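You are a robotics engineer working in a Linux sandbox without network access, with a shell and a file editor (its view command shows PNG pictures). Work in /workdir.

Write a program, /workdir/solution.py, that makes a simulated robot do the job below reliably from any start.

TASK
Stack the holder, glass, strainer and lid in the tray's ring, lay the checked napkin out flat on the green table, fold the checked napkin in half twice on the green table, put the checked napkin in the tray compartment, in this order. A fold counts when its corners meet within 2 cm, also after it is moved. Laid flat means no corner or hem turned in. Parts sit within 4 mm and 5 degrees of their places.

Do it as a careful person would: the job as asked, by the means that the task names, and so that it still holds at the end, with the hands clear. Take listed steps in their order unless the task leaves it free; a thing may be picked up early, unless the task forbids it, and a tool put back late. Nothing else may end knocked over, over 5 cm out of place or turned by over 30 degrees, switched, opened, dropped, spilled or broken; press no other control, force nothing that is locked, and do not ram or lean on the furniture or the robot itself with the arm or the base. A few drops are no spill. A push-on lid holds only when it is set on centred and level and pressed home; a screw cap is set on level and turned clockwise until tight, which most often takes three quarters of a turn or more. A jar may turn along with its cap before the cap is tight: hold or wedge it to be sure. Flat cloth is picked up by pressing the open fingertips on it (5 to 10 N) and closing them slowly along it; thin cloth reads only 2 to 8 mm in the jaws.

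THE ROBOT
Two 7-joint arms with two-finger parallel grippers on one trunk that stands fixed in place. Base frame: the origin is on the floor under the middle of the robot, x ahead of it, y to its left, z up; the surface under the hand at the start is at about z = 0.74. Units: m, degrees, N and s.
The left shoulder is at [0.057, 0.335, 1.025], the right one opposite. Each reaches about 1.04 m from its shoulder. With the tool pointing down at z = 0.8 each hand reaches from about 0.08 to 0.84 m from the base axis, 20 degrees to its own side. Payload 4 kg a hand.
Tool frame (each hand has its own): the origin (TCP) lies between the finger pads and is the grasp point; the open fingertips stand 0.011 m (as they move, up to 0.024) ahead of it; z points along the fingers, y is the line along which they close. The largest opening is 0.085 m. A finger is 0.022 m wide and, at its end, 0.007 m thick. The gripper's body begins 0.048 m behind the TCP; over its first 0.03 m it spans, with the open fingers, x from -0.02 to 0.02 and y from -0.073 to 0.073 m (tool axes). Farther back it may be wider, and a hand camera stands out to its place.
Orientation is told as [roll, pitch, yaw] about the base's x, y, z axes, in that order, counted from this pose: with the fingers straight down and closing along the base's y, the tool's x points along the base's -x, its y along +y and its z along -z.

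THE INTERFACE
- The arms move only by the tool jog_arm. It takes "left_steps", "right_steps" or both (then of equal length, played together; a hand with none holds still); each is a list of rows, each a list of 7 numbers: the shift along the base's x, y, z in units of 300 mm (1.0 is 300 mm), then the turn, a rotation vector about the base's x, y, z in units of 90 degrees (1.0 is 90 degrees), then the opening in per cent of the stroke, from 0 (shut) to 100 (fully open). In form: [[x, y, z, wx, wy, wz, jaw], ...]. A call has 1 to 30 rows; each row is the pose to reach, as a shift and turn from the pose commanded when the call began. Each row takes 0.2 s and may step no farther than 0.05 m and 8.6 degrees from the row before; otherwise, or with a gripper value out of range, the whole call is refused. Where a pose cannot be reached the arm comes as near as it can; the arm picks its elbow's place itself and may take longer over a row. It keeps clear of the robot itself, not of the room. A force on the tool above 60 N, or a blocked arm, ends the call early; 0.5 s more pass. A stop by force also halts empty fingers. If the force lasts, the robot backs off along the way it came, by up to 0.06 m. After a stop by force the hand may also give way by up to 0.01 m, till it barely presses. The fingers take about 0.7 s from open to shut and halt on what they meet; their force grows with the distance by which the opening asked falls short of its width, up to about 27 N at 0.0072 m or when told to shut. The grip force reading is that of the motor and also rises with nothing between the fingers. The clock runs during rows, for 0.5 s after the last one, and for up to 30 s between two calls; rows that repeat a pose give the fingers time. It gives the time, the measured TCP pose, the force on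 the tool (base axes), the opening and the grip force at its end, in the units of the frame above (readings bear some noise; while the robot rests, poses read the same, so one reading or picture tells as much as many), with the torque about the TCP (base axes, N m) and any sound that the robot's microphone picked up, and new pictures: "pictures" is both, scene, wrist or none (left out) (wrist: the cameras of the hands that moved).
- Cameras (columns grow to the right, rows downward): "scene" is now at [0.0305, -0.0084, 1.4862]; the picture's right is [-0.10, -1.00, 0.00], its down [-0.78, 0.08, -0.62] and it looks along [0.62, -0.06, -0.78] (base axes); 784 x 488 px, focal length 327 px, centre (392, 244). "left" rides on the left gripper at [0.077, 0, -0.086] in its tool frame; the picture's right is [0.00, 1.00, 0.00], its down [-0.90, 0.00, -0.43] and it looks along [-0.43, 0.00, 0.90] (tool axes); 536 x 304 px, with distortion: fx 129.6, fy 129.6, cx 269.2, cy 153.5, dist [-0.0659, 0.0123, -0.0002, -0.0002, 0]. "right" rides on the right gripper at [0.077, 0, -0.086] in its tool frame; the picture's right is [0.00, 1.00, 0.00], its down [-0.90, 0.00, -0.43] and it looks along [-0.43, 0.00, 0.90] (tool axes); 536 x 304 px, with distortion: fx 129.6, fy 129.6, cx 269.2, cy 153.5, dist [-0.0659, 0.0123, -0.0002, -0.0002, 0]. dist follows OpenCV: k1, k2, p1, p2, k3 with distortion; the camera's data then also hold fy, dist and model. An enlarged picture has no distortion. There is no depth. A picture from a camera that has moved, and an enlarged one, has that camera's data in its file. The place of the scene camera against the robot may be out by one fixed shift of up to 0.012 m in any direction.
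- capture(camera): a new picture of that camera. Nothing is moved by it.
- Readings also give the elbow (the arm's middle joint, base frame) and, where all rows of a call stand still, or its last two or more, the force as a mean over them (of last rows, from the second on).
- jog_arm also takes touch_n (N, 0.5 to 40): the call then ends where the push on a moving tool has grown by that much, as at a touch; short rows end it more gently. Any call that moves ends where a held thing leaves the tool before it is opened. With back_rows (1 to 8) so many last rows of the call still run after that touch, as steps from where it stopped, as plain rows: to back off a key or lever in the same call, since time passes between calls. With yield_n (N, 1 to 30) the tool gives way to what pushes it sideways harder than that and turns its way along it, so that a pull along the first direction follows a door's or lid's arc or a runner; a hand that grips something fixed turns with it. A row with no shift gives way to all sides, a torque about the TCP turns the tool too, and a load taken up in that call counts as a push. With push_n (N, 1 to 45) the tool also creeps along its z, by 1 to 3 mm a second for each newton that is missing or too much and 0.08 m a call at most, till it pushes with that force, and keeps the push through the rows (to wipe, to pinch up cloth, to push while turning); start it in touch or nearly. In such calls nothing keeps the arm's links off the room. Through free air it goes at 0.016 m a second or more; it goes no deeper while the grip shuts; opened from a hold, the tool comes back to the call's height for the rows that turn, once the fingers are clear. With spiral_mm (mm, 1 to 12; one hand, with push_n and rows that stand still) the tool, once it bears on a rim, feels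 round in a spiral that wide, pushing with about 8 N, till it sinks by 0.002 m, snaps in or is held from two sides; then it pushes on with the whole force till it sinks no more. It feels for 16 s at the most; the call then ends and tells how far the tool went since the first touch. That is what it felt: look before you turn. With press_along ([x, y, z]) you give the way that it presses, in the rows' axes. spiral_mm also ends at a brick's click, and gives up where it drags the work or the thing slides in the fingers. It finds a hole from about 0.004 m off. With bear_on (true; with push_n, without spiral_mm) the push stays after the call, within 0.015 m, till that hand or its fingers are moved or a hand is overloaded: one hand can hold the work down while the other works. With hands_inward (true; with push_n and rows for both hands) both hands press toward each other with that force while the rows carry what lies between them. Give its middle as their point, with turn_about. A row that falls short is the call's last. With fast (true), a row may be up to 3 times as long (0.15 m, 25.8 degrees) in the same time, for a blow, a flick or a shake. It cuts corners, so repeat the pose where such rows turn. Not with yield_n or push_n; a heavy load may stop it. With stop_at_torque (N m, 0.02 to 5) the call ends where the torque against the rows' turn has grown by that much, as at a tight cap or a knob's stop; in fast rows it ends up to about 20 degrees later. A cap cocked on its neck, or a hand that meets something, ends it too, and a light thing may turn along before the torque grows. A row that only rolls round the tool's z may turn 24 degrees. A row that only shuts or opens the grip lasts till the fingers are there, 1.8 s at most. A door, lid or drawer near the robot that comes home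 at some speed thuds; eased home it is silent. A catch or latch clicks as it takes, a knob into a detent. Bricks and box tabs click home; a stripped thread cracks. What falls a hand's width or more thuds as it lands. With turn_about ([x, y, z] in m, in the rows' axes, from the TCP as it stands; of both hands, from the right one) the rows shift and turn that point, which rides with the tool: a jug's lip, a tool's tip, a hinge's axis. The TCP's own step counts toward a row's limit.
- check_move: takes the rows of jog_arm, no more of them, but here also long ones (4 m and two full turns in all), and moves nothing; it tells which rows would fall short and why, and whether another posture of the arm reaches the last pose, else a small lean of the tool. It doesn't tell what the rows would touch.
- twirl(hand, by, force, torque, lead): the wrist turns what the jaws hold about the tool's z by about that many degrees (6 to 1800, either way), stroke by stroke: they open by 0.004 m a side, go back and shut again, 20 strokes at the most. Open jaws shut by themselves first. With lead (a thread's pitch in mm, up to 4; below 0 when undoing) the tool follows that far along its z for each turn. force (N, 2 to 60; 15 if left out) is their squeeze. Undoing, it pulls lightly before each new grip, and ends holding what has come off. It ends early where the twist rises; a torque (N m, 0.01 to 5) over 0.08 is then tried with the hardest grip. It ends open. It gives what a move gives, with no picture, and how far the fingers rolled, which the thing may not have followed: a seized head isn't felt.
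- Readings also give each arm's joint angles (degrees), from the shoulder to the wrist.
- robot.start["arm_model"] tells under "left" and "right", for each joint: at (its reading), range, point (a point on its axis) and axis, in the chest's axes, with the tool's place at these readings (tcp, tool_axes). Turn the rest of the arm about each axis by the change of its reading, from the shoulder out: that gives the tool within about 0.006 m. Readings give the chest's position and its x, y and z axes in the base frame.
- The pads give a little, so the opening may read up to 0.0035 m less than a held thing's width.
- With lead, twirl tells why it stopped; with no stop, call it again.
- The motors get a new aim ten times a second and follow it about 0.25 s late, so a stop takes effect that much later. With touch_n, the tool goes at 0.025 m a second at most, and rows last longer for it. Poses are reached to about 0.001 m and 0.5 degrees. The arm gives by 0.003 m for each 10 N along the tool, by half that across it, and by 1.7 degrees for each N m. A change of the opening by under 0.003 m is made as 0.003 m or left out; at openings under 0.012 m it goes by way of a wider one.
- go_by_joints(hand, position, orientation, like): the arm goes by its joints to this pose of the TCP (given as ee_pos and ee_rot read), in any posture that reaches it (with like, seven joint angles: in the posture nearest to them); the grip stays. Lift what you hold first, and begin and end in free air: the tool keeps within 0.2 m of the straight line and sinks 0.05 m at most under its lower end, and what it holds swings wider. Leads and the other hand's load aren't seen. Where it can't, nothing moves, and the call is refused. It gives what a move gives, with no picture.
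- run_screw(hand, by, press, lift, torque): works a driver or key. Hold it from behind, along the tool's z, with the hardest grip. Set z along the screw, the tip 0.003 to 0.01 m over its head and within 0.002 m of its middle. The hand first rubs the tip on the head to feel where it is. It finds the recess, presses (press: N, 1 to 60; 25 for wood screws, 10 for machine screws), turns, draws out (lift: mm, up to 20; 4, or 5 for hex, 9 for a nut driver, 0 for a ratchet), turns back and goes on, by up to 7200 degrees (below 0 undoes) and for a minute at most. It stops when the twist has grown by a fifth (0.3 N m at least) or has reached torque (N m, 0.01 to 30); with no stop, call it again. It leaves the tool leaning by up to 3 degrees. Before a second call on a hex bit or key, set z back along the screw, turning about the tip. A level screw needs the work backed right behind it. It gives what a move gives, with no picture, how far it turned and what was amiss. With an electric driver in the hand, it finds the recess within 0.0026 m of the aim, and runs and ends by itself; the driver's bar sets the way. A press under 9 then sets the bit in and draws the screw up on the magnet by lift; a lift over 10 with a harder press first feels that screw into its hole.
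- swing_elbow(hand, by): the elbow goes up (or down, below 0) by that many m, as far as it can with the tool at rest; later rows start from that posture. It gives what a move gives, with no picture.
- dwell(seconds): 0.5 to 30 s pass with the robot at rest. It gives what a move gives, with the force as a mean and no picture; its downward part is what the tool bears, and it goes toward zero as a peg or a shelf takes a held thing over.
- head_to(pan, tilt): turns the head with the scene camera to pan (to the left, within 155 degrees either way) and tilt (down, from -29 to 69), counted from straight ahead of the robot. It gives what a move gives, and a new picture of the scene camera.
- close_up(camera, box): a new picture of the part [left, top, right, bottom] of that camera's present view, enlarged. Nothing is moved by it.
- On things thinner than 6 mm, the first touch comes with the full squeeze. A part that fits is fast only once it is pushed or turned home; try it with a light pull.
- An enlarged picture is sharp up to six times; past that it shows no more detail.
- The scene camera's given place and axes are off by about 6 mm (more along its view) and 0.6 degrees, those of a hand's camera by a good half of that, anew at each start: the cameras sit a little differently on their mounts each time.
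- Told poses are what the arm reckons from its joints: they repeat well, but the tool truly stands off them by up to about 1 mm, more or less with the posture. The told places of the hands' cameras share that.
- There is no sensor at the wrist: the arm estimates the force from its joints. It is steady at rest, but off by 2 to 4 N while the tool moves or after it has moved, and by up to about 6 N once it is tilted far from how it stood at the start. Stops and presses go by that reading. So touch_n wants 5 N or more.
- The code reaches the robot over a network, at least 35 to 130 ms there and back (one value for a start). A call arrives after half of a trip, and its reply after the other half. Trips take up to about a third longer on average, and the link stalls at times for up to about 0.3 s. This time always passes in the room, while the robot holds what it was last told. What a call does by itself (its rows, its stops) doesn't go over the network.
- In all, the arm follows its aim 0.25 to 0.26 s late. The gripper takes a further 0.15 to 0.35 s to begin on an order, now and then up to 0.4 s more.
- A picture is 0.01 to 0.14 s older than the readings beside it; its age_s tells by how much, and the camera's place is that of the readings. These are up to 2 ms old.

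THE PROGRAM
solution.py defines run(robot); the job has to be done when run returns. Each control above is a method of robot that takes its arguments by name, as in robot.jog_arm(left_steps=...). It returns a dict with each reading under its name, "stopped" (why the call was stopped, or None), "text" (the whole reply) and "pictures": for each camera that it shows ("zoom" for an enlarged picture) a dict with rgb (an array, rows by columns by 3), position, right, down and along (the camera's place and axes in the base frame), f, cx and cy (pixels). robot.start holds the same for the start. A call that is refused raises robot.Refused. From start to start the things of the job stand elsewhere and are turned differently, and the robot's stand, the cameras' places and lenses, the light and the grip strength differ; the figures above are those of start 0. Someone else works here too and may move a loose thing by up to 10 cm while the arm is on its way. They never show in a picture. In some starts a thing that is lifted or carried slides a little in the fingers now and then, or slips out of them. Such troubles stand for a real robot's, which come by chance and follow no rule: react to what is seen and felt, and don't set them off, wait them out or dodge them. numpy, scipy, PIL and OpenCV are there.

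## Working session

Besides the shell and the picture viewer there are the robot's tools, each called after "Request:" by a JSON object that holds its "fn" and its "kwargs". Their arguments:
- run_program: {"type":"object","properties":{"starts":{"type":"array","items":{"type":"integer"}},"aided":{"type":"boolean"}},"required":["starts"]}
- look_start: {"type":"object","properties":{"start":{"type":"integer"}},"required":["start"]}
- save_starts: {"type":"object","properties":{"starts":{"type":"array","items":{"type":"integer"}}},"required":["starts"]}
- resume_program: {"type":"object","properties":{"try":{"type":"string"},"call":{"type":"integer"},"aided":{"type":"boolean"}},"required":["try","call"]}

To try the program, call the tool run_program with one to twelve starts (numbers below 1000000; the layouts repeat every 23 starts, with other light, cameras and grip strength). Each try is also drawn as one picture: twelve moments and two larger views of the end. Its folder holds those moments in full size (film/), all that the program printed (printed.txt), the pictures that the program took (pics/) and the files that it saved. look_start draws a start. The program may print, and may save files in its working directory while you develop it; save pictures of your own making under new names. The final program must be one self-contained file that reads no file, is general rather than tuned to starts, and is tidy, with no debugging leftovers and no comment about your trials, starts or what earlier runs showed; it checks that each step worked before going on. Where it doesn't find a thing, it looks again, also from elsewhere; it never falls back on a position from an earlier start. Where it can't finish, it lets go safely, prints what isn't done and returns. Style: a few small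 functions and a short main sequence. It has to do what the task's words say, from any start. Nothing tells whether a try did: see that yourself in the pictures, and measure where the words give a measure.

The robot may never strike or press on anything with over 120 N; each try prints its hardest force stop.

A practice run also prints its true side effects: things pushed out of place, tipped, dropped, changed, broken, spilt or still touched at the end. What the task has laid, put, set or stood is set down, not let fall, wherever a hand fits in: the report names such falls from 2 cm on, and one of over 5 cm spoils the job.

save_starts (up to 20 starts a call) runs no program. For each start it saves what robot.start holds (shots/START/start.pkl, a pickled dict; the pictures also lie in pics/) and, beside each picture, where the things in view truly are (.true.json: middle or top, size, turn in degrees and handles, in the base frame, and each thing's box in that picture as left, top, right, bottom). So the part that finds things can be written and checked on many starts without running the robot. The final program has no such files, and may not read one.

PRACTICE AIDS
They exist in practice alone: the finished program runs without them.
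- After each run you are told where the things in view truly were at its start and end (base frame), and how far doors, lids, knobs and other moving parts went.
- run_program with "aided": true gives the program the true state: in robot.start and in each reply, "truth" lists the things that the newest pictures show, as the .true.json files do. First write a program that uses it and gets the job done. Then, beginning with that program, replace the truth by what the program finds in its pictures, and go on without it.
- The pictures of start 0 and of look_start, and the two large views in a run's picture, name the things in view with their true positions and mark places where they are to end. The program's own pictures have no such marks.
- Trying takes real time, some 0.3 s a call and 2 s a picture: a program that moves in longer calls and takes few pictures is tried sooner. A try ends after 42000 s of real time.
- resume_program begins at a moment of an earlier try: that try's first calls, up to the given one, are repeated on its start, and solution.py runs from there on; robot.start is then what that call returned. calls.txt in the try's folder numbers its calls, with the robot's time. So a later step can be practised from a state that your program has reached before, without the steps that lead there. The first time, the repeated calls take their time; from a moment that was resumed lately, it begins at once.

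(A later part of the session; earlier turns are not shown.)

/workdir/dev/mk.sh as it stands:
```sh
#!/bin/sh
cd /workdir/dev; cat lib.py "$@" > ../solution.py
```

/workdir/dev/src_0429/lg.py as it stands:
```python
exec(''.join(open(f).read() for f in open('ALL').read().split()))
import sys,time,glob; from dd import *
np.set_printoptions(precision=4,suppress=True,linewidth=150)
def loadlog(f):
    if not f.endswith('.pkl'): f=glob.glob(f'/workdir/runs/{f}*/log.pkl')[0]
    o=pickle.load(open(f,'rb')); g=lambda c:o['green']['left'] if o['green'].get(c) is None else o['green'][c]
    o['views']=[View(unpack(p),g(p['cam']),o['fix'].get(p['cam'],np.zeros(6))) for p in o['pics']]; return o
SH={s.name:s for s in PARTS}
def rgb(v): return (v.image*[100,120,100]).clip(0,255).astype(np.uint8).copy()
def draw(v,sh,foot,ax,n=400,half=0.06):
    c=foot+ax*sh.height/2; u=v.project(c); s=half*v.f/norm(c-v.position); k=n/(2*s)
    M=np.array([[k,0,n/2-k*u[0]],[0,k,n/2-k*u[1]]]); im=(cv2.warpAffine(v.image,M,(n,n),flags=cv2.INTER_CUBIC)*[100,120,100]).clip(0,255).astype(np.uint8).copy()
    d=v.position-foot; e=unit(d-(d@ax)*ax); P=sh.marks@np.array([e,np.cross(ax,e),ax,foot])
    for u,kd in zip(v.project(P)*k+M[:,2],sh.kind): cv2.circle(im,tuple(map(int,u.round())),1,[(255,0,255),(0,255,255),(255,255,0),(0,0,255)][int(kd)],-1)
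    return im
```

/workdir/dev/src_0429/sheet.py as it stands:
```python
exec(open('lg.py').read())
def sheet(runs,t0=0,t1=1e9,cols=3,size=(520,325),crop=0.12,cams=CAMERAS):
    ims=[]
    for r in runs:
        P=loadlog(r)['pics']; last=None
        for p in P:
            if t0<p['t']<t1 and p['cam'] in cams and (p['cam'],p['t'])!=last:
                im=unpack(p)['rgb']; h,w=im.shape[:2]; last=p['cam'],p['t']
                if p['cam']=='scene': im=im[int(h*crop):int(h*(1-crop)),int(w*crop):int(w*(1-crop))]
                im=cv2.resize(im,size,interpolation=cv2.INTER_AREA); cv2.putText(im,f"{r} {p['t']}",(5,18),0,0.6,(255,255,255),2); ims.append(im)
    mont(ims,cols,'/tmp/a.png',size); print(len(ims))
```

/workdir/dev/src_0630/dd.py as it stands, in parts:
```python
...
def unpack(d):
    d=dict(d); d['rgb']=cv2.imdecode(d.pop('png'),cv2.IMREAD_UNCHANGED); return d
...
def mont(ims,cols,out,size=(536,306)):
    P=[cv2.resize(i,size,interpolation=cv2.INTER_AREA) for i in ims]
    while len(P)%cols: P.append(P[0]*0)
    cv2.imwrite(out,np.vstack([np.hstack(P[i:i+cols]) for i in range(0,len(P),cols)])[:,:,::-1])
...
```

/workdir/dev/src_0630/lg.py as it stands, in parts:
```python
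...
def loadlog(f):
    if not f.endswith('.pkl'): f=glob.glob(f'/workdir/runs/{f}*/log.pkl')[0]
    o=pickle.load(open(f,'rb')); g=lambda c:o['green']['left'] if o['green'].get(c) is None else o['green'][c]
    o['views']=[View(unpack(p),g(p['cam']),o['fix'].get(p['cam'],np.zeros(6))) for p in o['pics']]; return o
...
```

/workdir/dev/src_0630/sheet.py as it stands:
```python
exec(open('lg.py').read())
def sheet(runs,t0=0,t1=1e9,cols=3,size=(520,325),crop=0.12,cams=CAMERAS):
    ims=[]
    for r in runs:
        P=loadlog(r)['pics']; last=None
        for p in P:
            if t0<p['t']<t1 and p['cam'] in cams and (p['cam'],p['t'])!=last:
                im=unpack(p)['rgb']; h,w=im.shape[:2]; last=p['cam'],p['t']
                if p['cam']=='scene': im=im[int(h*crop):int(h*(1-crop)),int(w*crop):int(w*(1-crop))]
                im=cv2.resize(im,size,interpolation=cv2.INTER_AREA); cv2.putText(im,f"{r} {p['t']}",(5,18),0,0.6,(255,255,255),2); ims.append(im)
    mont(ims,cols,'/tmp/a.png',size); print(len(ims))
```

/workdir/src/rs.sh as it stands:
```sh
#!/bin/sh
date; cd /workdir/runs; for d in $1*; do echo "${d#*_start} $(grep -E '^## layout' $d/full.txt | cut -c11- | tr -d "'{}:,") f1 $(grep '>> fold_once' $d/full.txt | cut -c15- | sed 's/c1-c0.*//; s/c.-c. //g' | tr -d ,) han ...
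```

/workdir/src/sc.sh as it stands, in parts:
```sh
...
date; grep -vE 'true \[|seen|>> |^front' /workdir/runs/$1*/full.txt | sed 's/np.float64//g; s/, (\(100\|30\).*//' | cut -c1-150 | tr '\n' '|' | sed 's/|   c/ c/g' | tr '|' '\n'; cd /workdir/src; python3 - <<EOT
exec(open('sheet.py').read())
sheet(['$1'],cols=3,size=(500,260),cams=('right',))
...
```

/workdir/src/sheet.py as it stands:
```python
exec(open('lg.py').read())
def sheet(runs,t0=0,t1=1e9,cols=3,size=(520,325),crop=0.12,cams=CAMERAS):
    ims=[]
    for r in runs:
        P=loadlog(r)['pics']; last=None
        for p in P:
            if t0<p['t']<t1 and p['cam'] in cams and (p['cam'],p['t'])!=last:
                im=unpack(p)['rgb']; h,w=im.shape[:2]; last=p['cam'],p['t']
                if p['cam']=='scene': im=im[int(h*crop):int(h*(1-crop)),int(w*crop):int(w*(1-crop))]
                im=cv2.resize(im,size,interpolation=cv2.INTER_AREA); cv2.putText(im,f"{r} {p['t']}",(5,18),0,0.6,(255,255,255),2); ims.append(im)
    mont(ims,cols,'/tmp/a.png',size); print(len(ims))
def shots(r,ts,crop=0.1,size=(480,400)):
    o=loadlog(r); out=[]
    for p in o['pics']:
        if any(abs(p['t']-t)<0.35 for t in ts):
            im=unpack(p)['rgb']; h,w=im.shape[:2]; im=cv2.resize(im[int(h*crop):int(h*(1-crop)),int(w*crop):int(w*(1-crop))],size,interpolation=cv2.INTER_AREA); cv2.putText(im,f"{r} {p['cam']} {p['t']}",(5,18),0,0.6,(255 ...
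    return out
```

Request:
{"fn": "run_program", "kwargs": {"starts": [283,284,285,288,278,277,289,279,290,291,292,294], "aided": true}}

```text
start 283: the program ran to its end; ended at 162 s after 102 calls; force stops 0; side effects: none; picture: runs/091_start283/film.png
truly, at the start (base frame, m): glass holder middle [0.737, 0.384, 0.781], turned 103.0 degrees; tea glass middle [0.612, 0.44, 0.795], turned 26.0 degrees; tea strainer middle [0.5, 0.398, 0.783], turned -90.0 degrees; strainer lid middle [0.416, 0.385, 0.766], turned 75.0 degrees; checked napkin middle [0.581, -0.125, 0.751], its own corners [[0.513, 0.02, 0.741], [0.383, -0.137, 0.741], [0.66, -0.237, 0.741], [0.778, -0.106, 0.741]], 57% lying open; green table top [0.715, 0.11, 0.74], turned -90.0 degrees; tray compartment top [0.528, 0.195, 0.746], turned -90.0 degrees; narrow board middle [0.58, 0.4, 0.746], turned -90.0 degrees; tea tray middle [0.58, 0.195, 0.75], turned -90.0 degrees
truly, at the end (base frame, m): glass holder middle [0.737, 0.384, 0.781], turned 103.0 degrees; tea glass middle [0.612, 0.44, 0.795], turned 26.0 degrees; tea strainer middle [0.5, 0.398, 0.783], turned -90.0 degrees; strainer lid middle [0.416, 0.385, 0.766], turned 75.0 degrees; checked napkin middle [0.532, 0.2, 0.749], its own corners [[0.469, 0.111, 0.747], [0.479, 0.111, 0.75], [0.48, 0.112, 0.75], [0.472, 0.108, 0.747]], 27% lying open; green table top [0.715, 0.11, 0.74], turned -90.0 degrees; tray compartment top [0.528, 0.195, 0.746], turned -90.0 degrees; narrow board middle [0.58, 0.4, 0.746], turned -90.0 degrees; tea tray middle [0.58, 0.195, 0.75], turned -90.0 degrees

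start 284: the program ran to its end; ended at 184 s after 104 calls; force stops 0; side effects: none; picture: runs/091_start284/film.png
truly, at the start (base frame, m): glass holder middle [0.71, 0.41, 0.781], turned -175.0 degrees; tea glass middle [0.607, 0.386, 0.795], turned -93.0 degrees; tea strainer middle [0.524, 0.389, 0.783], turned -93.0 degrees; strainer lid middle [0.405, 0.379, 0.764], turned -83.0 degrees; checked napkin middle [0.64, -0.091, 0.752], its own corners [[0.557, 0.015, 0.741], [0.445, -0.126, 0.741], [0.732, -0.193, 0.741], [0.834, -0.049, 0.741]], 56% lying open; green table top [0.715, 0.11, 0.74], turned -90.0 degrees; tray compartment top [0.528, 0.195, 0.746], turned -90.0 degrees; narrow board middle [0.579, 0.387, 0.746], turned -93.0 degrees; tea tray middle [0.58, 0.195, 0.75], turned -90.0 degrees
truly, at the end (base frame, m): glass holder middle [0.71, 0.41, 0.781], turned -175.0 degrees; tea glass middle [0.607, 0.386, 0.795], turned -93.0 degrees; tea strainer middle [0.524, 0.389, 0.783], turned -93.0 degrees; strainer lid middle [0.405, 0.379, 0.764], turned -83.0 degrees; checked napkin middle [0.532, 0.2, 0.751], its own corners [[0.473, 0.101, 0.747], [0.476, 0.123, 0.749], [0.492, 0.11, 0.753], [0.475, 0.103, 0.748]], 26% lying open; green table top [0.715, 0.11, 0.74], turned -90.0 degrees; tray compartment top [0.528, 0.195, 0.746], turned -90.0 degrees; narrow board middle [0.579, 0.387, 0.746], turned -93.0 degrees; tea tray middle [0.58, 0.195, 0.75], turned -90.0 degrees

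start 285: the program ran to its end; ended at 176 s after 115 calls; force stops 0; side effects: none; picture: runs/091_start285/film.png
truly, at the start (base frame, m): glass holder middle [0.715, 0.295, 0.781], turned 126.0 degrees; tea glass middle [0.617, 0.291, 0.795], turned -89.0 degrees; tea strainer middle [0.509, 0.339, 0.783], turned -1.0 degrees; strainer lid middle [0.416, 0.312, 0.764], turned -89.0 degrees; checked napkin middle [0.666, -0.23, 0.751], its own corners [[0.591, -0.117, 0.74], [0.469, -0.248, 0.741], [0.751, -0.339, 0.741], [0.862, -0.201, 0.741]], 56% lying open; green table top [0.715, 0.01, 0.74], turned -90.0 degrees; tray compartment top [0.528, 0.095, 0.746], turned -90.0 degrees; narrow board middle [0.589, 0.291, 0.746], turned -89.0 degrees; tea tray middle [0.58, 0.095, 0.75], turned -90.0 degrees
truly, at the end (base frame, m): glass holder middle [0.715, 0.295, 0.781], turned 126.0 degrees; tea glass middle [0.617, 0.291, 0.795], turned -89.0 degrees; tea strainer middle [0.509, 0.339, 0.783], turned -1.0 degrees; strainer lid middle [0.416, 0.312, 0.764], turned -89.0 degrees; checked napkin middle [0.532, 0.109, 0.749], its own corners [[0.466, 0.022, 0.747], [0.482, 0.017, 0.751], [0.485, 0.02, 0.749], [0.472, 0.016, 0.747]], 27% lying open; green table top [0.715, 0.01, 0.74], turned -90.0 degrees; tray compartment top [0.528, 0.095, 0.746], turned -90.0 degrees; narrow board middle [0.589, 0.291, 0.746], turned -89.0 degrees; tea tray middle [0.58, 0.095, 0.75], turned -90.0 degrees

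start 288: the program ran to its end; ended at 152 s after 99 calls; force stops 0; side effects: none; picture: runs/091_start288/film.png
truly, at the start (base frame, m): glass holder middle [0.774, 0.299, 0.781], turned 52.0 degrees; tea glass middle [0.666, 0.276, 0.795], turned 157.0 degrees; tea strainer middle [0.568, 0.302, 0.783], turned -88.0 degrees; strainer lid middle [0.478, 0.36, 0.763], turned 128.0 degrees; checked napkin middle [0.677, -0.258, 0.752], its own corners [[0.564, -0.18, 0.74], [0.504, -0.352, 0.741], [0.796, -0.327, 0.741], [0.849, -0.158, 0.741]], 57% lying open; green table top [0.765, 0.01, 0.74], turned -90.0 degrees; tray compartment top [0.578, 0.095, 0.746], turned -90.0 degrees; narrow board middle [0.623, 0.304, 0.746], turned -88.0 degrees; tea tray middle [0.63, 0.095, 0.75], turned -90.0 degrees
truly, at the end (base frame, m): glass holder middle [0.774, 0.299, 0.781], turned 52.0 degrees; tea glass middle [0.666, 0.276, 0.795], turned 157.0 degrees; tea strainer middle [0.568, 0.302, 0.783], turned -88.0 degrees; strainer lid middle [0.478, 0.36, 0.763], turned 128.0 degrees; checked napkin middle [0.579, 0.103, 0.749], its own corners [[0.513, 0.019, 0.747], [0.523, 0.014, 0.752], [0.522, 0.018, 0.749], [0.51, 0.016, 0.747]], 27% lying open; green table top [0.765, 0.01, 0.74], turned -90.0 degrees; tray compartment top [0.578, 0.095, 0.746], turned -90.0 degrees; narrow board middle [0.623, 0.304, 0.746], turned -88.0 degrees; tea tray middle [0.63, 0.095, 0.75], turned -90.0 degrees

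start 278: the program ran to its end; ended at 135 s after 86 calls; force stops 0; side effects: none; picture: runs/091_start278/film.png
truly, at the start (base frame, m): glass holder middle [0.749, 0.306, 0.781], turned 66.0 degrees; tea glass middle [0.658, 0.25, 0.795], turned -90.0 degrees; tea strainer middle [0.575, 0.25, 0.783], turned -90.0 degrees; strainer lid middle [0.496, 0.31, 0.763], turned -103.0 degrees; checked napkin middle [0.634, -0.294, 0.752], its own corners [[0.567, -0.177, 0.741], [0.437, -0.3, 0.741], [0.71, -0.409, 0.741], [0.832, -0.28, 0.741]], 56% lying open; green table top [0.765, -0.04, 0.74], turned -90.0 degrees; tray compartment top [0.578, 0.045, 0.746], turned -90.0 degrees; narrow board middle [0.63, 0.25, 0.746], turned -90.0 degrees; tea tray middle [0.63, 0.045, 0.75], turned -90.0 degrees
truly, at the end (base frame, m): glass holder middle [0.749, 0.306, 0.781], turned 66.0 degrees; tea glass middle [0.658, 0.25, 0.795], turned -90.0 degrees; tea strainer middle [0.575, 0.25, 0.783], turned -90.0 degrees; strainer lid middle [0.496, 0.31, 0.763], turned -103.0 degrees; checked napkin middle [0.673, -0.25, 0.746], its own corners [[0.717, -0.36, 0.741], [0.744, -0.338, 0.742], [0.777, -0.265, 0.741], [0.737, -0.227, 0.741]], 32% lying open; green table top [0.765, -0.04, 0.74], turned -90.0 degrees; tray compartment top [0.578, 0.045, 0.746], turned -90.0 degrees; tea tray middle [0.63, 0.045, 0.75], turned -90.0 degrees; narrow board middle [0.63, 0.25, 0.746], turned -90.0 degrees
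TROUBLE the second fold has not come out even

start 277: the program ran to its end; ended at 182 s after 104 calls; force stops 0; side effects: none; picture: runs/091_start277/film.png
truly, at the start (base frame, m): glass holder middle [0.712, 0.372, 0.774], turned 6.0 degrees; tea glass middle [0.578, 0.415, 0.795], turned -13.0 degrees; tea strainer middle [0.47, 0.384, 0.783], turned -90.0 degrees; strainer lid middle [0.389, 0.403, 0.766], turned 74.0 degrees; checked napkin middle [0.562, -0.107, 0.751], its own corners [[0.485, 0.031, 0.741], [0.366, -0.135, 0.741], [0.649, -0.214, 0.741], [0.757, -0.072, 0.741]], 57% lying open; green table top [0.665, 0.11, 0.74], turned -90.0 degrees; tray compartment top [0.478, 0.195, 0.746], turned -90.0 degrees; narrow board middle [0.525, 0.384, 0.746], turned -90.0 degrees; tea tray middle [0.53, 0.195, 0.75], turned -90.0 degrees
truly, at the end (base frame, m): glass holder middle [0.712, 0.372, 0.774], turned 6.0 degrees; tea glass middle [0.578, 0.415, 0.795], turned -13.0 degrees; tea strainer middle [0.47, 0.386, 0.783], turned -90.0 degrees; strainer lid middle [0.389, 0.403, 0.766], turned 74.0 degrees; checked napkin middle [0.482, 0.204, 0.749], its own corners [[0.416, 0.116, 0.747], [0.428, 0.115, 0.751], [0.428, 0.118, 0.749], [0.418, 0.115, 0.747]], 27% lying open; green table top [0.665, 0.11, 0.74], turned -90.0 degrees; tray compartment top [0.478, 0.195, 0.746], turned -90.0 degrees; narrow board middle [0.525, 0.384, 0.746], turned -90.0 degrees; tea tray middle [0.53, 0.195, 0.75], turned -90.0 degrees

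start 289: the program ran to its end; ended at 108 s after 76 calls; force stops 0; side effects: tea napkin is still touched; picture: runs/091_start289/film.png
truly, at the start (base frame, m): glass holder middle [0.77, 0.455, 0.781], turned 69.0 degrees; tea glass middle [0.665, 0.453, 0.795], turned -23.0 degrees; tea strainer middle [0.564, 0.425, 0.783], turned 158.0 degrees; strainer lid middle [0.464, 0.401, 0.766], turned 140.0 degrees; checked napkin middle [0.675, -0.157, 0.751], its own corners [[0.626, -0.03, 0.74], [0.479, -0.138, 0.741], [0.734, -0.281, 0.741], [0.873, -0.17, 0.741]], 57% lying open; green table top [0.765, 0.11, 0.74], turned -90.0 degrees; tray compartment top [0.578, 0.195, 0.746], turned -90.0 degrees; narrow board middle [0.628, 0.409, 0.746], turned -86.0 degrees; tea tray middle [0.63, 0.195, 0.75], turned -90.0 degrees
truly, at the end (base frame, m): glass holder middle [0.77, 0.455, 0.781], turned 69.0 degrees; tea glass middle [0.665, 0.453, 0.795], turned -23.0 degrees; tea strainer middle [0.564, 0.425, 0.783], turned 158.0 degrees; strainer lid middle [0.464, 0.401, 0.766], turned 140.0 degrees; checked napkin middle [0.593, -0.272, 0.76], its own corners [[0.486, -0.36, 0.742], [0.694, -0.359, 0.743], [0.698, -0.359, 0.742], [0.486, -0.362, 0.741]], 40% lying open; green table top [0.765, 0.11, 0.74], turned -90.0 degrees; tray compartment top [0.578, 0.195, 0.746], turned -90.0 degrees; tea tray middle [0.63, 0.195, 0.75], turned -90.0 degrees
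TROUBLE what the hand held has slipped out

start 279: the program ran to its end; ended at 186 s after 102 calls; force stops 0; side effects: none; picture: runs/091_start279/film.png
truly, at the start (base frame, m): glass holder middle [0.725, 0.345, 0.781], turned -28.0 degrees; tea glass middle [0.616, 0.324, 0.795], turned -86.0 degrees; tea strainer middle [0.533, 0.319, 0.783], turned -86.0 degrees; strainer lid middle [0.447, 0.345, 0.766], turned 120.0 degrees; checked napkin middle [0.639, -0.208, 0.752], its own corners [[0.576, -0.089, 0.74], [0.441, -0.213, 0.741], [0.714, -0.323, 0.741], [0.837, -0.195, 0.741]], 56% lying open; green table top [0.715, 0.01, 0.74], turned -90.0 degrees; tray compartment top [0.528, 0.095, 0.746], turned -90.0 degrees; narrow board middle [0.588, 0.322, 0.746], turned -86.0 degrees; tea tray middle [0.58, 0.095, 0.75], turned -90.0 degrees
truly, at the end (base frame, m): glass holder middle [0.725, 0.345, 0.781], turned -28.0 degrees; tea glass middle [0.616, 0.324, 0.795], turned -86.0 degrees; tea strainer middle [0.533, 0.319, 0.783], turned -86.0 degrees; strainer lid middle [0.447, 0.345, 0.766], turned 120.0 degrees; checked napkin middle [0.527, 0.104, 0.749], its own corners [[0.457, 0.017, 0.747], [0.471, 0.018, 0.751], [0.472, 0.018, 0.75], [0.466, 0.012, 0.747]], 27% lying open; green table top [0.715, 0.01, 0.74], turned -90.0 degrees; tray compartment top [0.527, 0.095, 0.746], turned -90.0 degrees; narrow board middle [0.588, 0.322, 0.746], turned -86.0 degrees; tea tray middle [0.58, 0.095, 0.75], turned -90.0 degrees

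start 290: the program ran to its end; ended at 183 s after 102 calls; force stops 0; side effects: none; picture: runs/091_start290/film.png
truly, at the start (base frame, m): glass holder middle [0.764, 0.26, 0.781], turned -87.0 degrees; tea glass middle [0.672, 0.261, 0.795], turned -87.0 degrees; tea strainer middle [0.589, 0.257, 0.783], turned -87.0 degrees; strainer lid middle [0.481, 0.268, 0.766], turned 101.0 degrees; checked napkin middle [0.684, -0.291, 0.752], its own corners [[0.587, -0.195, 0.741], [0.495, -0.349, 0.741], [0.787, -0.382, 0.741], [0.871, -0.226, 0.741]], 57% lying open; green table top [0.765, -0.04, 0.74], turned -90.0 degrees; tray compartment top [0.578, 0.045, 0.746], turned -90.0 degrees; narrow board middle [0.644, 0.259, 0.746], turned -87.0 degrees; tea tray middle [0.63, 0.045, 0.75], turned -90.0 degrees
truly, at the end (base frame, m): glass holder middle [0.764, 0.26, 0.781], turned -87.0 degrees; tea glass middle [0.672, 0.261, 0.795], turned -87.0 degrees; tea strainer middle [0.589, 0.257, 0.783], turned -87.0 degrees; strainer lid middle [0.481, 0.268, 0.766], turned 101.0 degrees; checked napkin middle [0.575, 0.052, 0.749], its own corners [[0.51, -0.034, 0.747], [0.517, -0.037, 0.752], [0.518, -0.034, 0.749], [0.512, -0.039, 0.747]], 27% lying open; green table top [0.765, -0.04, 0.74], turned -90.0 degrees; tray compartment top [0.577, 0.045, 0.746], turned -90.0 degrees; narrow board middle [0.644, 0.259, 0.746], turned -87.0 degrees; tea tray middle [0.63, 0.045, 0.75], turned -90.0 degrees

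start 291: the program ran to its end; ended at 157 s after 98 calls; force stops 0; side effects: none; picture: runs/091_start291/film.png
truly, at the start (base frame, m): glass holder middle [0.69, 0.277, 0.781], turned -94.0 degrees; tea glass middle [0.608, 0.27, 0.795], turned 1.0 degrees; tea strainer middle [0.516, 0.293, 0.783], turned -94.0 degrees; strainer lid middle [0.441, 0.298, 0.766], turned -94.0 degrees; checked napkin middle [0.603, -0.328, 0.752], its own corners [[0.53, -0.214, 0.74], [0.406, -0.346, 0.741], [0.685, -0.437, 0.741], [0.799, -0.302, 0.741]], 57% lying open; green table top [0.715, -0.04, 0.74], turned -90.0 degrees; tray compartment top [0.528, 0.045, 0.746], turned -90.0 degrees; narrow board middle [0.571, 0.29, 0.746], turned -94.0 degrees; tea tray middle [0.58, 0.045, 0.75], turned -90.0 degrees
truly, at the end (base frame, m): glass holder middle [0.69, 0.277, 0.781], turned -94.0 degrees; tea glass middle [0.608, 0.27, 0.795], turned 1.0 degrees; tea strainer middle [0.516, 0.293, 0.783], turned -94.0 degrees; strainer lid middle [0.441, 0.298, 0.766], turned -94.0 degrees; checked napkin middle [0.529, 0.055, 0.751], its own corners [[0.461, -0.035, 0.747], [0.489, -0.033, 0.753], [0.484, -0.035, 0.75], [0.469, -0.039, 0.749]], 26% lying open; green table top [0.715, -0.04, 0.74], turned -90.0 degrees; tray compartment top [0.528, 0.045, 0.746], turned -90.0 degrees; narrow board middle [0.571, 0.29, 0.746], turned -94.0 degrees; tea tray middle [0.58, 0.045, 0.75], turned -90.0 degrees

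start 292: the program ran to its end; ended at 200 s after 123 calls; force stops 0; side effects: none; picture: runs/091_start292/film.png
truly, at the start (base frame, m): glass holder middle [0.771, 0.412, 0.78], turned 177.0 degrees; tea glass middle [0.633, 0.53, 0.769], turned -175.0 degrees; tea strainer middle [0.545, 0.398, 0.783], turned -89.0 degrees; strainer lid middle [0.461, 0.374, 0.766], turned 121.0 degrees; checked napkin middle [0.626, -0.146, 0.752], its own corners [[0.54, -0.042, 0.741], [0.433, -0.187, 0.741], [0.721, -0.245, 0.741], [0.818, -0.098, 0.741]], 56% lying open; green table top [0.715, 0.11, 0.74], turned -90.0 degrees; tray compartment top [0.528, 0.195, 0.746], turned -90.0 degrees; narrow board middle [0.6, 0.399, 0.746], turned -89.0 degrees; tea tray middle [0.58, 0.195, 0.75], turned -90.0 degrees
truly, at the end (base frame, m): glass holder middle [0.771, 0.412, 0.78], turned 177.0 degrees; tea glass middle [0.633, 0.53, 0.769], turned -175.0 degrees; tea strainer middle [0.545, 0.398, 0.783], turned -89.0 degrees; strainer lid middle [0.461, 0.374, 0.766], turned 121.0 degrees; checked napkin middle [0.528, 0.2, 0.749], its own corners [[0.456, 0.111, 0.748], [0.472, 0.115, 0.751], [0.472, 0.116, 0.75], [0.467, 0.109, 0.747]], 27% lying open; green table top [0.715, 0.11, 0.74], turned -90.0 degrees; tray compartment top [0.528, 0.195, 0.746], turned -90.0 degrees; narrow board middle [0.6, 0.399, 0.746], turned -89.0 degrees; tea tray middle [0.58, 0.195, 0.75], turned -90.0 degrees

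start 294: the program ran to its end; ended at 205 s after 125 calls; force stops 0; side effects: none; picture: runs/091_start294/film.png
truly, at the start (base frame, m): glass holder middle [0.75, 0.275, 0.779], turned -130.0 degrees; tea glass middle [0.632, 0.266, 0.795], turned -11.0 degrees; tea strainer middle [0.518, 0.256, 0.783], turned -95.0 degrees; strainer lid middle [0.443, 0.262, 0.766], turned -95.0 degrees; checked napkin middle [0.634, -0.264, 0.751], its own corners [[0.577, -0.142, 0.741], [0.436, -0.257, 0.741], [0.7, -0.382, 0.741], [0.832, -0.264, 0.741]], 56% lying open; green table top [0.715, -0.04, 0.74], turned -90.0 degrees; tray compartment top [0.528, 0.045, 0.746], turned -90.0 degrees; narrow board middle [0.572, 0.251, 0.746], turned -95.0 degrees; tea tray middle [0.58, 0.045, 0.75], turned -90.0 degrees
truly, at the end (base frame, m): glass holder middle [0.75, 0.275, 0.779], turned -130.0 degrees; tea glass middle [0.632, 0.266, 0.795], turned -11.0 degrees; tea strainer middle [0.518, 0.256, 0.783], turned -95.0 degrees; strainer lid middle [0.443, 0.262, 0.766], turned -95.0 degrees; checked napkin middle [0.529, 0.054, 0.749], its own corners [[0.466, -0.037, 0.747], [0.476, -0.035, 0.752], [0.475, -0.032, 0.75], [0.47, -0.039, 0.748]], 27% lying open; green table top [0.715, -0.04, 0.74], turned -90.0 degrees; tray compartment top [0.528, 0.045, 0.746], turned -90.0 degrees; narrow board middle [0.572, 0.251, 0.746], turned -95.0 degrees; tea tray middle [0.58, 0.045, 0.75], turned -90.0 degrees
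```

```bash
cd /workdir/src; ./rs.sh 091; grep -HE "STOP|  ! |BY JOINTS" ../runs/091*/full.txt | cut -c17-150 | head -20
```

```text
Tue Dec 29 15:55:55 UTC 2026
277 1 mode in8 jaw 50 len 22 f1 [2 -2 0] [0 0 -1]  hang  [5 5 -4] [2 7 -3] [16 4 -1]  fold2 [2 4 5] [0 4 2] max 7|scoop C w 29@39   1.05 top 0.761 max 13|final [1 -3 0] [2 12 12] max 13|
278 2 mode rot jaw 44 len 22 f1 [7 -2 0] [11 9 0]  hang  [-20 86 -38] [11 61 -30] [15 5 -8]  fold2 [20 60 27] [133 95 22] max 134|TROUBLE the second fold has not come out even|
279 3 mode rot jaw 50 len 19 f1 [4 -4 0] [7 1 -2]  hang  [1 1 -4] [2 3 -4] [11 9 1]  fold2 [8 6 3] [5 7 6] max 10|scoop C w 32@28   1.05 top 0.762 max 15|final [4 -2 -2] [9 15 14] max 15|
283 7 mode base jaw 44 len 22 f1 [-4 -3 -1] [3 1 0]  hang  [0 -2 -2] [-4 7 -6] [20 -2 5]  fold2 [4 4 1] [1 8 2] max 9|scoop C w 24@38   1.06 top 0.761 max 11|final [3 -2 -1] [3 11 10] max 11|
284 8 mode rot jaw 50 len 22 f1 [2 -5 0] [0 1 -1]  hang  [0 1 -5] [-1 -1 1] [16 13 -4]  fold2 [4 2 2] [1 15 8] max 15|scoop C w 24@21   1.06 top 0.775 max 22|final [-2 -11 -22] [2 18 1] max 22|
285 9 mode in8 jaw 44 len 19 f1 [1 -6 0] [4 0 -2]  hang  [0 2 -4] [2 7 -2] [16 2 -5]  fold2 [13 17 17] [4 13 8] max 22|scoop C w 33@22   1.06 top 0.759 max 19|final [5 0 4] [7 19 16] max 19|
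288 12 mode base jaw 50 len 19 f1 [-5 -6 -1] [2 1 0]  hang  [0 -7 -7] [2 5 -4] [9 -2 -2]  fold2 [8 13 10] [-3 1 -4] max 13|scoop C w 30@27   1.05 top 0.763 max 14|final [3 0 4] [-3 9 10] max 14|
289 13 mode base jaw 44 len 19 f1 [0 -5 -1] [4 1 -2]  hang  [-1 -2 -3] [0 -2 1] [-20 -311 -3]  fold2 [-2 288 284] [-2 -13 -13] max 290|TROUBLE what the hand held has slipped out|
290 14 mode in8 jaw 44 len 22 f1 [-3 -5 -1] [0 0 -4]  hang  [1 0 -5] [1 7 -2] [12 2 -4]  fold2 [10 9 9] [0 4 -2] max 12|scoop C w 49@4   1.03 top 0.76 max 9|final [5 -1 2] [2 8 7] max 9|
291 15 mode base jaw 50 len 22 f1 [2 -3 0] [5 3 -1]  hang  [1 0 -6] [1 4 -2] [13 8 -5]  fold2 [7 5 8] [4 13 10] max 15|scoop C w 24@41   1.08 top 0.775 max 29|final [3 -2 -4] [8 23 28] max 29|
292 16 mode rot jaw 44 len 19 f1 [3 -2 0] [11 -1 -2]  hang  [4 5 -2] [-1 1 0] [15 13 1]  fold2 [4 0 1] [8 10 8] max 10|scoop C w 32@24   1.08 top 0.764 max 17|final [1 -6 -5] [11 16 16] max 17|
294 18 mode in8 jaw 50 len 19 f1 [1 -3 0] [1 1 -5]  hang  [0 2 -7] [0 7 -3] [10 5 -4]  fold2 [9 6 7] [-1 1 -1] max 9|scoop C w 66@5   1.04 top 0.761 max 11|final [2 -6 -3] [4 9 10] max 11|
t277/full.txt:132.2   ! left hand out of reach, approached as far as the arm can: row 7 (row 7: the arm would meet the other arm; shor
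t277/full.txt:135.8   ! right hand out of reach, approached as far as the arm can: row 2 (row 2: joint 2, 4 at its end (1 is at the sh
t277/full.txt:139.3   ! right hand out of reach, approached as far as the arm can: row 1 (row 1: joint 2, 4 at its end (1 is at the sh
t277/full.txt:139.3   BY JOINTS right
t278/full.txt:121.8   ! right hand out of reach, approached as far as the arm can: row 2 (row 2: joint 4 at its end (1 is at the shoul
t278/full.txt:125.5   ! right hand out of reach, approached as far as the arm can: row 1 (row 1: joint 4 at its end (1 is at the shoul
t278/full.txt:125.5   BY JOINTS right
t279/full.txt:132.1   ! right hand out of reach, approached as far as the arm can: row 2 (row 2: joint 2, 4 at its end (1 is at the sh
t279/full.txt:135.8   ! right hand out of reach, approached as far as the arm can: row 1 (row 1: joint 2, 4 at its end (1 is at the sh
t279/full.txt:135.8   BY JOINTS right
t283/full.txt:120.0   ! right hand out of reach, approached as far as the arm can: row 2 (row 2: joint 4 at its end (1 is at the shoul
t283/full.txt:123.5   ! right hand out of reach, approached as far as the arm can: row 1 (row 1: joint 4 at its end (1 is at the shoul
t283/full.txt:123.5   BY JOINTS right
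t284/full.txt:130.8   ! right hand out of reach, approached as far as the arm can: row 2 (row 2: joint 4 at its end (1 is at the shoul
t284/full.txt:134.6   ! right hand out of reach, approached as far as the arm can: row 1 (row 1: joint 4 at its end (1 is at the shoul
t284/full.txt:134.6   BY JOINTS right
t285/full.txt:130.5   ! left hand out of reach, approached as far as the arm can: row 7 (row 7: the arm would meet the other arm; shor
t285/full.txt:132.8   ! right hand out of reach, approached as far as the arm can: row 2 (row 2: joint 4 at its end (1 is at the shoul
t285/full.txt:136.3   ! right hand out of reach, approached as far as the arm can: row 1 (row 1: joint 4 at its end (1 is at the shoul
t285/full.txt:136.3   BY JOINTS right
```

```bash
cd /workdir/src; for s in 278 289 292; do echo == $s; sed -n '/lay_flat done/,/## fold2/p' ../runs/091_start$s/full.txt | grep -vE 'seen|trace|out of reach' | sed 's/np.float64//g; s/true \[\[.*\]\] sides//' | cut -c1-150; done; python3 - <<'EOF'
exec(open('sheet.py').read())
ims=[]
for r in ['091_start278','088_start209','091_start292']:
    o=loadlog(r); N=o['notes']; k=[i for i,n in enumerate(N) if n['tag']=='pinched'][0]
    for n in N[k-1:k+3]:
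        im=unpack(o['pics'][n['n']-1])['rgb']; h,w=im.shape[:2]; im=cv2.resize(im,(400,330),interpolation=cv2.INTER_AREA); cv2.putText(im,r[-3:]+n['tag'],(5,18),0,0.6,(255,255,255),2); ims.append(im)
mont(ims,4,'/tmp/a.png',(400,330))
EOF
```

```text
== 278
58.5 == lay_flat done; real 291
61.7 sight -0.20718213058419244 shift [[1.0, -0.2], [1.4, -0.3]] ends [[0.6174, -0.1153], [0.6135, -0.4264]]
69.5 pinch True [(0.002, 20.2, 5.3), (0.002, 21.0, 3.1)] drift [0.1, -0.1]
69.5 pinched  [314. 281. 319. 271.] diag [417. 423.] top 0.758 open 0.87
      along [-134.0, -139.0, 142.0, 136.0]
71.3 hang  [307.   5. 309.   8.] diag [306. 310.] top 0.922 open 0.11
>> hang: c3-c0 [2, 3, -7] c2-c1 [3, 1, -4] c1-c0 [-26, -306, 3] c2-c0 [-23, -305, -1] max 310
      grips [(0.002, 21.1), (0.002, 20.4)]
84.7 look  [315.  14. 319.   7.] diag [326. 308.] top 0.768 open 0.51
84.7 == fold_once done; real 490
>> fold_once: c3-c0 [7, -2, 0] c2-c1 [11, 9, 0] c1-c0 [315, -1, 1] c2-c0 [326, 8, 1] max 326
87.4   elbow right [ 0.31 -0.28  1.36] [ 0.3  -0.3   1.37]
90.4 sight -0.19 shift [[-0.1, 0.3], [0.4, -0.8]] ends [[0.5899, -0.1849], [0.5831, -0.3463]]
      stagger [5.4 8.6]
103.7 pinch True [(0.0068, 5.1, 5.0), (0.0024, 5.5, 4.9)] drift [-0.7, 1.1]
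103.7 pinched  [278.  32. 298.   4.] diag [300. 276.] top 0.766 open 0.45
      along [-133.0, 145.0, 164.0, -130.0]
107.6 hang  [18. 69. 50. 96.] diag [80. 93.] top 0.932 open 0.08
>> hang: c3-c0 [-20, 86, -38] c2-c1 [11, 61, -30] c1-c0 [15, 5, -8] c2-c0 [26, 66, -38] max 96
      grips [(0.0024, 20.9), (0.0024, 4.8)]
## lean [69, 68]
125.5   BY JOINTS right
135.0 look  [ 35.  80.  55. 134.] diag [112. 111.] top 0.776 open 0.32
## fold2 along [20, 60, 27] lat [133, 95, 22] max 134
== 289
58.2 == lay_flat done; real 289
62.5 sight -0.20718213058419244 shift [[-0.3, 0.3], [-0.2, 0.4]] ends [[0.6181, 0.0329], [0.6143, -0.2759]]
70.2 pinch True [(0.002, 21.8, 3.8), (0.002, 21.4, 3.2)] drift [0.6, 0.6]
70.2 pinched  [317. 283. 319. 275.] diag [424. 422.] top 0.762 open 0.89
      along [-139.0, -140.0, 143.0, 136.0]
72.9 hang  [312.   2. 312.   4.] diag [314. 310.] top 0.925 open 0.11
>> hang: c3-c0 [-1, -2, -3] c2-c1 [0, -2, 1] c1-c0 [-20, -311, -3] c2-c0 [-20, -313, -2] max 314
      grips [(0.002, 21.9), (0.002, 21.8)]
88.6 look  [313.   5. 317.   5.] diag [317. 313.] top 0.755 open 0.52
88.6 == fold_once done; real 519
>> fold_once: c3-c0 [0, -5, -1] c2-c1 [4, 1, -2] c1-c0 [313, -13, 2] c2-c0 [317, -12, 0] max 317
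91.7   elbow right [ 0.31 -0.3   1.36] [ 0.3  -0.33  1.37]
94.2 sight -0.19 shift [[0.9, 4.9], [0.2, 0.4]] ends [[0.5928, -0.1756], [0.589, -0.3379]]
      stagger [-10.9 -11. ]
106.9 pinch True [(0.0047, 3.1, 4.8), (0.0035, 6.2, 4.7)] drift [1.0, 0.1]
106.9 pinched  [284.   5. 290.   3.] diag [288. 286.] top 0.766 open 0.47
      along [-144.0, 140.0, 144.0, -146.0]
108.3   STOP stopped in row 3 (left hand): the held thing left the tool; the commanded pose is now the measured one
108.3   ! stopped in row 3 (left hand): the held thing left the tool; the commanded pose is now the measured one
## fold2 along [-2, 288, 284] lat [-2, -13, -13] max 290
== 292
88.2 == lay_flat done; real 468
92.6 sight -0.20718213058419244 shift [[0.6, 0.2], [3.4, 0.3]] ends [[0.5522, 0.0292], [0.5639, -0.2877]]
101.7 pinch True [(0.002, 27.1, 5.3), (0.002, 27.3, 6.1)] drift [1.3, 0.2]
101.7 pinched  [308. 274. 318. 278.] diag [427. 408.] top 0.764 open 0.87
      along [-138.0, -131.0, 143.0, 140.0]
104.4 hang  [310.  10. 309.  16.] diag [318. 300.] top 0.928 open 0.09
>> hang: c3-c0 [13, -9, -2] c2-c1 [-5, -9, -1] c1-c0 [20, -309, 0] c2-c0 [15, -318, -1] max 318
      grips [(0.002, 26.7), (0.002, 26.2)]
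120.3 look  [309.  11. 317.   4.] diag [320. 306.] top 0.754 open 0.53
120.3 == fold_once done; real 716
>> fold_once: c3-c0 [3, -2, 0] c2-c1 [11, -1, -2] c1-c0 [309, 1, 2] c2-c0 [320, 0, 0] max 320
124.5 sight -0.19 shift [[5.8, 2.3], [2.3, 0.4]] ends [[0.5398, -0.1728], [0.5379, -0.3339]]
      stagger [-12.7 -10.1]
135.7 pinch True [(0.0052, 6.5, 6.6), (0.0052, 3.9, 6.9)] drift [0.3, 0.6]
135.7 pinched  [283.  10. 291.   4.] diag [293. 281.] top 0.762 open 0.47
      along [-145.0, 138.0, 148.0, -143.0]
139.3 hang  [20.  1. 14.  7.] diag [20. 14.] top 0.928 open 0.07
>> hang: c3-c0 [4, 5, -2] c2-c1 [-1, 1, 0] c1-c0 [15, 13, 1] c2-c0 [14, 14, 1] max 20
      grips [(0.0043, 4.2), (0.0048, 2.9)]
## lean [69, 68]
157.0   BY JOINTS right
168.5 look  [9. 2. 5. 9.] diag [10.  5.] top 0.759 open 0.26
168.5 == fold_again done; real 1097
>> fold_again: c3-c0 [4, 8, 0] c2-c1 [-1, 2, -1] c1-c0 [1, 8, 4] c2-c0 [0, 10, 3] max 10
## fold2 along [4, 0, 1] lat [8, 10, 8] max 10
```

```bash
cd /workdir/src; ls -la; cat ALL; wc -l *.py; cat mk.sh rs.sh
```

```text
total 300
drwxr-xr-x 3 agent agent  4096 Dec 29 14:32 .
drwxr-xr-x 8 agent agent  4096 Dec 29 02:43 ..
-rw-r--r-- 1 agent agent    59 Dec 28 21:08 ALL
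-rw-r--r-- 1 agent agent  9443 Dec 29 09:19 core.py
-rw-r--r-- 1 agent agent  9256 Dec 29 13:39 dbg.py
-rw-r--r-- 1 agent agent   941 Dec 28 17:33 dd.py
-rw-r--r-- 1 agent agent   797 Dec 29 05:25 ev.py
-rw-r--r-- 1 agent agent  4772 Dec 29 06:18 ev2.py
-rw-r--r-- 1 agent agent 15916 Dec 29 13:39 fold.py
-rw-r--r-- 1 agent agent  1650 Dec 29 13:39 lay.py
-rw-r--r-- 1 agent agent  1263 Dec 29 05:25 lg.py
-rw-r--r-- 1 agent agent  1413 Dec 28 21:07 main.py
-rwxr-xr-x 1 agent agent   125 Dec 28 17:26 mk.sh
-rw-r--r-- 1 agent agent  3605 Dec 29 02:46 mock.py
-rw-r--r-- 1 agent agent   793 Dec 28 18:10 n7.py
-rw-r--r-- 1 agent agent   838 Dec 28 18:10 n8.py
-rw-r--r-- 1 agent agent  6573 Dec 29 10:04 napkin.py
drwxr-xr-x 2 agent agent  4096 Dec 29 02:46 old
-rw-r--r-- 1 agent agent 15248 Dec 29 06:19 parts.py
-rwxr-xr-x 1 agent agent   182 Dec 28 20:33 pp.sh
-rw-r--r-- 1 agent agent  2295 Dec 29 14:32 rg.py
-rwxr-xr-x 1 agent agent   486 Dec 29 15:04 rs.sh
-rwxr-xr-x 1 agent agent   307 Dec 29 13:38 sc.sh
-rw-r--r-- 1 agent agent 14003 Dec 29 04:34 see.py
-rw-r--r-- 1 agent agent  1048 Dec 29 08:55 sheet.py
-rw-r--r-- 1 agent agent 19567 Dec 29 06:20 stack.py
-rw-r--r-- 1 agent agent   827 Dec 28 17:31 t0.py
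-rw-r--r-- 1 agent agent   860 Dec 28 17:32 t1.py
-rw-r--r-- 1 agent agent   836 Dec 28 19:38 t10.py
-rw-r--r-- 1 agent agent   562 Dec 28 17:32 t2.py
-rw-r--r-- 1 agent agent  2348 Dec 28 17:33 t3.py
-rw-r--r-- 1 agent agent  1452 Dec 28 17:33 t4.py
-rw-r--r-- 1 agent agent  1422 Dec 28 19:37 t5.py
-rw-r--r-- 1 agent agent   721 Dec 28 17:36 t6.py
-rw-r--r-- 1 agent agent   361 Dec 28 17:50 t7.py
-rw-r--r-- 1 agent agent  2255 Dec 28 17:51 t8.py
-rw-r--r-- 1 agent agent   887 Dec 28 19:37 t9.py
-rw-r--r-- 1 agent agent  1423 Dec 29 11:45 tb.py
-rw-r--r-- 1 agent agent   974 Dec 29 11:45 tb1.py
-rw-r--r-- 1 agent agent  2304 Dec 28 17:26 x1.py
-rw-r--r-- 1 agent agent   333 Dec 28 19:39 x2.py
-rw-r--r-- 1 agent agent   377 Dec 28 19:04 x3.py
-rw-r--r-- 1 agent agent   272 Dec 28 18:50 x4.py
-rw-r--r-- 1 agent agent  1002 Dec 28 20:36 x5.py
-rw-r--r-- 1 agent agent  1606 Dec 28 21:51 x6.py
-rw-r--r-- 1 agent agent   716 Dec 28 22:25 x7.py
-rw-r--r-- 1 agent agent  1254 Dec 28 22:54 x8.py
-rw-r--r-- 1 agent agent    72 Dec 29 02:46 x9.py
-rw-r--r-- 1 agent agent   219 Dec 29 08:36 xc.py
-rw-r--r-- 1 agent agent  1175 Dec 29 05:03 xd.py
-rw-r--r-- 1 agent agent  2576 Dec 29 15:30 xe.py
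-rw-r--r-- 1 agent agent  1723 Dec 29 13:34 xs.py
-rw-r--r-- 1 agent agent 13817 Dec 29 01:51 xv.py
core.py see.py parts.py stack.py napkin.py fold.py main.py
   236 core.py
   140 dbg.py
    16 dd.py
    11 ev.py
    68 ev2.py
   296 fold.py
    20 lay.py
    17 lg.py
    36 main.py
    43 mock.py
    13 n7.py
    12 n8.py
   131 napkin.py
   244 parts.py
    31 rg.py
   297 see.py
    17 sheet.py
   371 stack.py
    17 t0.py
    15 t1.py
    10 t10.py
    10 t2.py
    33 t3.py
    19 t4.py
    20 t5.py
    12 t6.py
     7 t7.py
    33 t8.py
    13 t9.py
    21 tb.py
    11 tb1.py
    37 x1.py
     9 x2.py
     8 x3.py
     7 x4.py
    12 x5.py
    20 x6.py
    12 x7.py
    15 x8.py
     2 x9.py
     3 xc.py
    17 xd.py
    39 xe.py
    25 xs.py
   153 xv.py
  2579 total
#!/bin/sh
cd /workdir/src; cat "$@" > ../solution.py; python3 -c "import ast;ast.parse(open('/workdir/solution.py').read())"
#!/bin/sh
date; cd /workdir/runs; for d in $1*; do echo "${d#*_start} $(grep -E '^## layout' $d/full.txt | cut -c11- | tr -d "'{}:,") f1 $(grep '>> fold_once' $d/full.txt | cut -c15- | sed 's/c1-c0.*//; s/c.-c. //g' | tr -d ,) hang $(grep '>> hang' $d/full.txt | tail -1| cut -c9- | sed 's/c2-c0.*//; s/c.-c. //g'| tr -d ,) $(grep -E '^## [^l]|TROUBLE|^Stopped' $d/full.txt | cut -c1-90 | sed 's/^## //; s/along //; s/lat //; s/moved[^]]*]//; s/share//' | tr -d , | tr '\n' '|')"; done
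```

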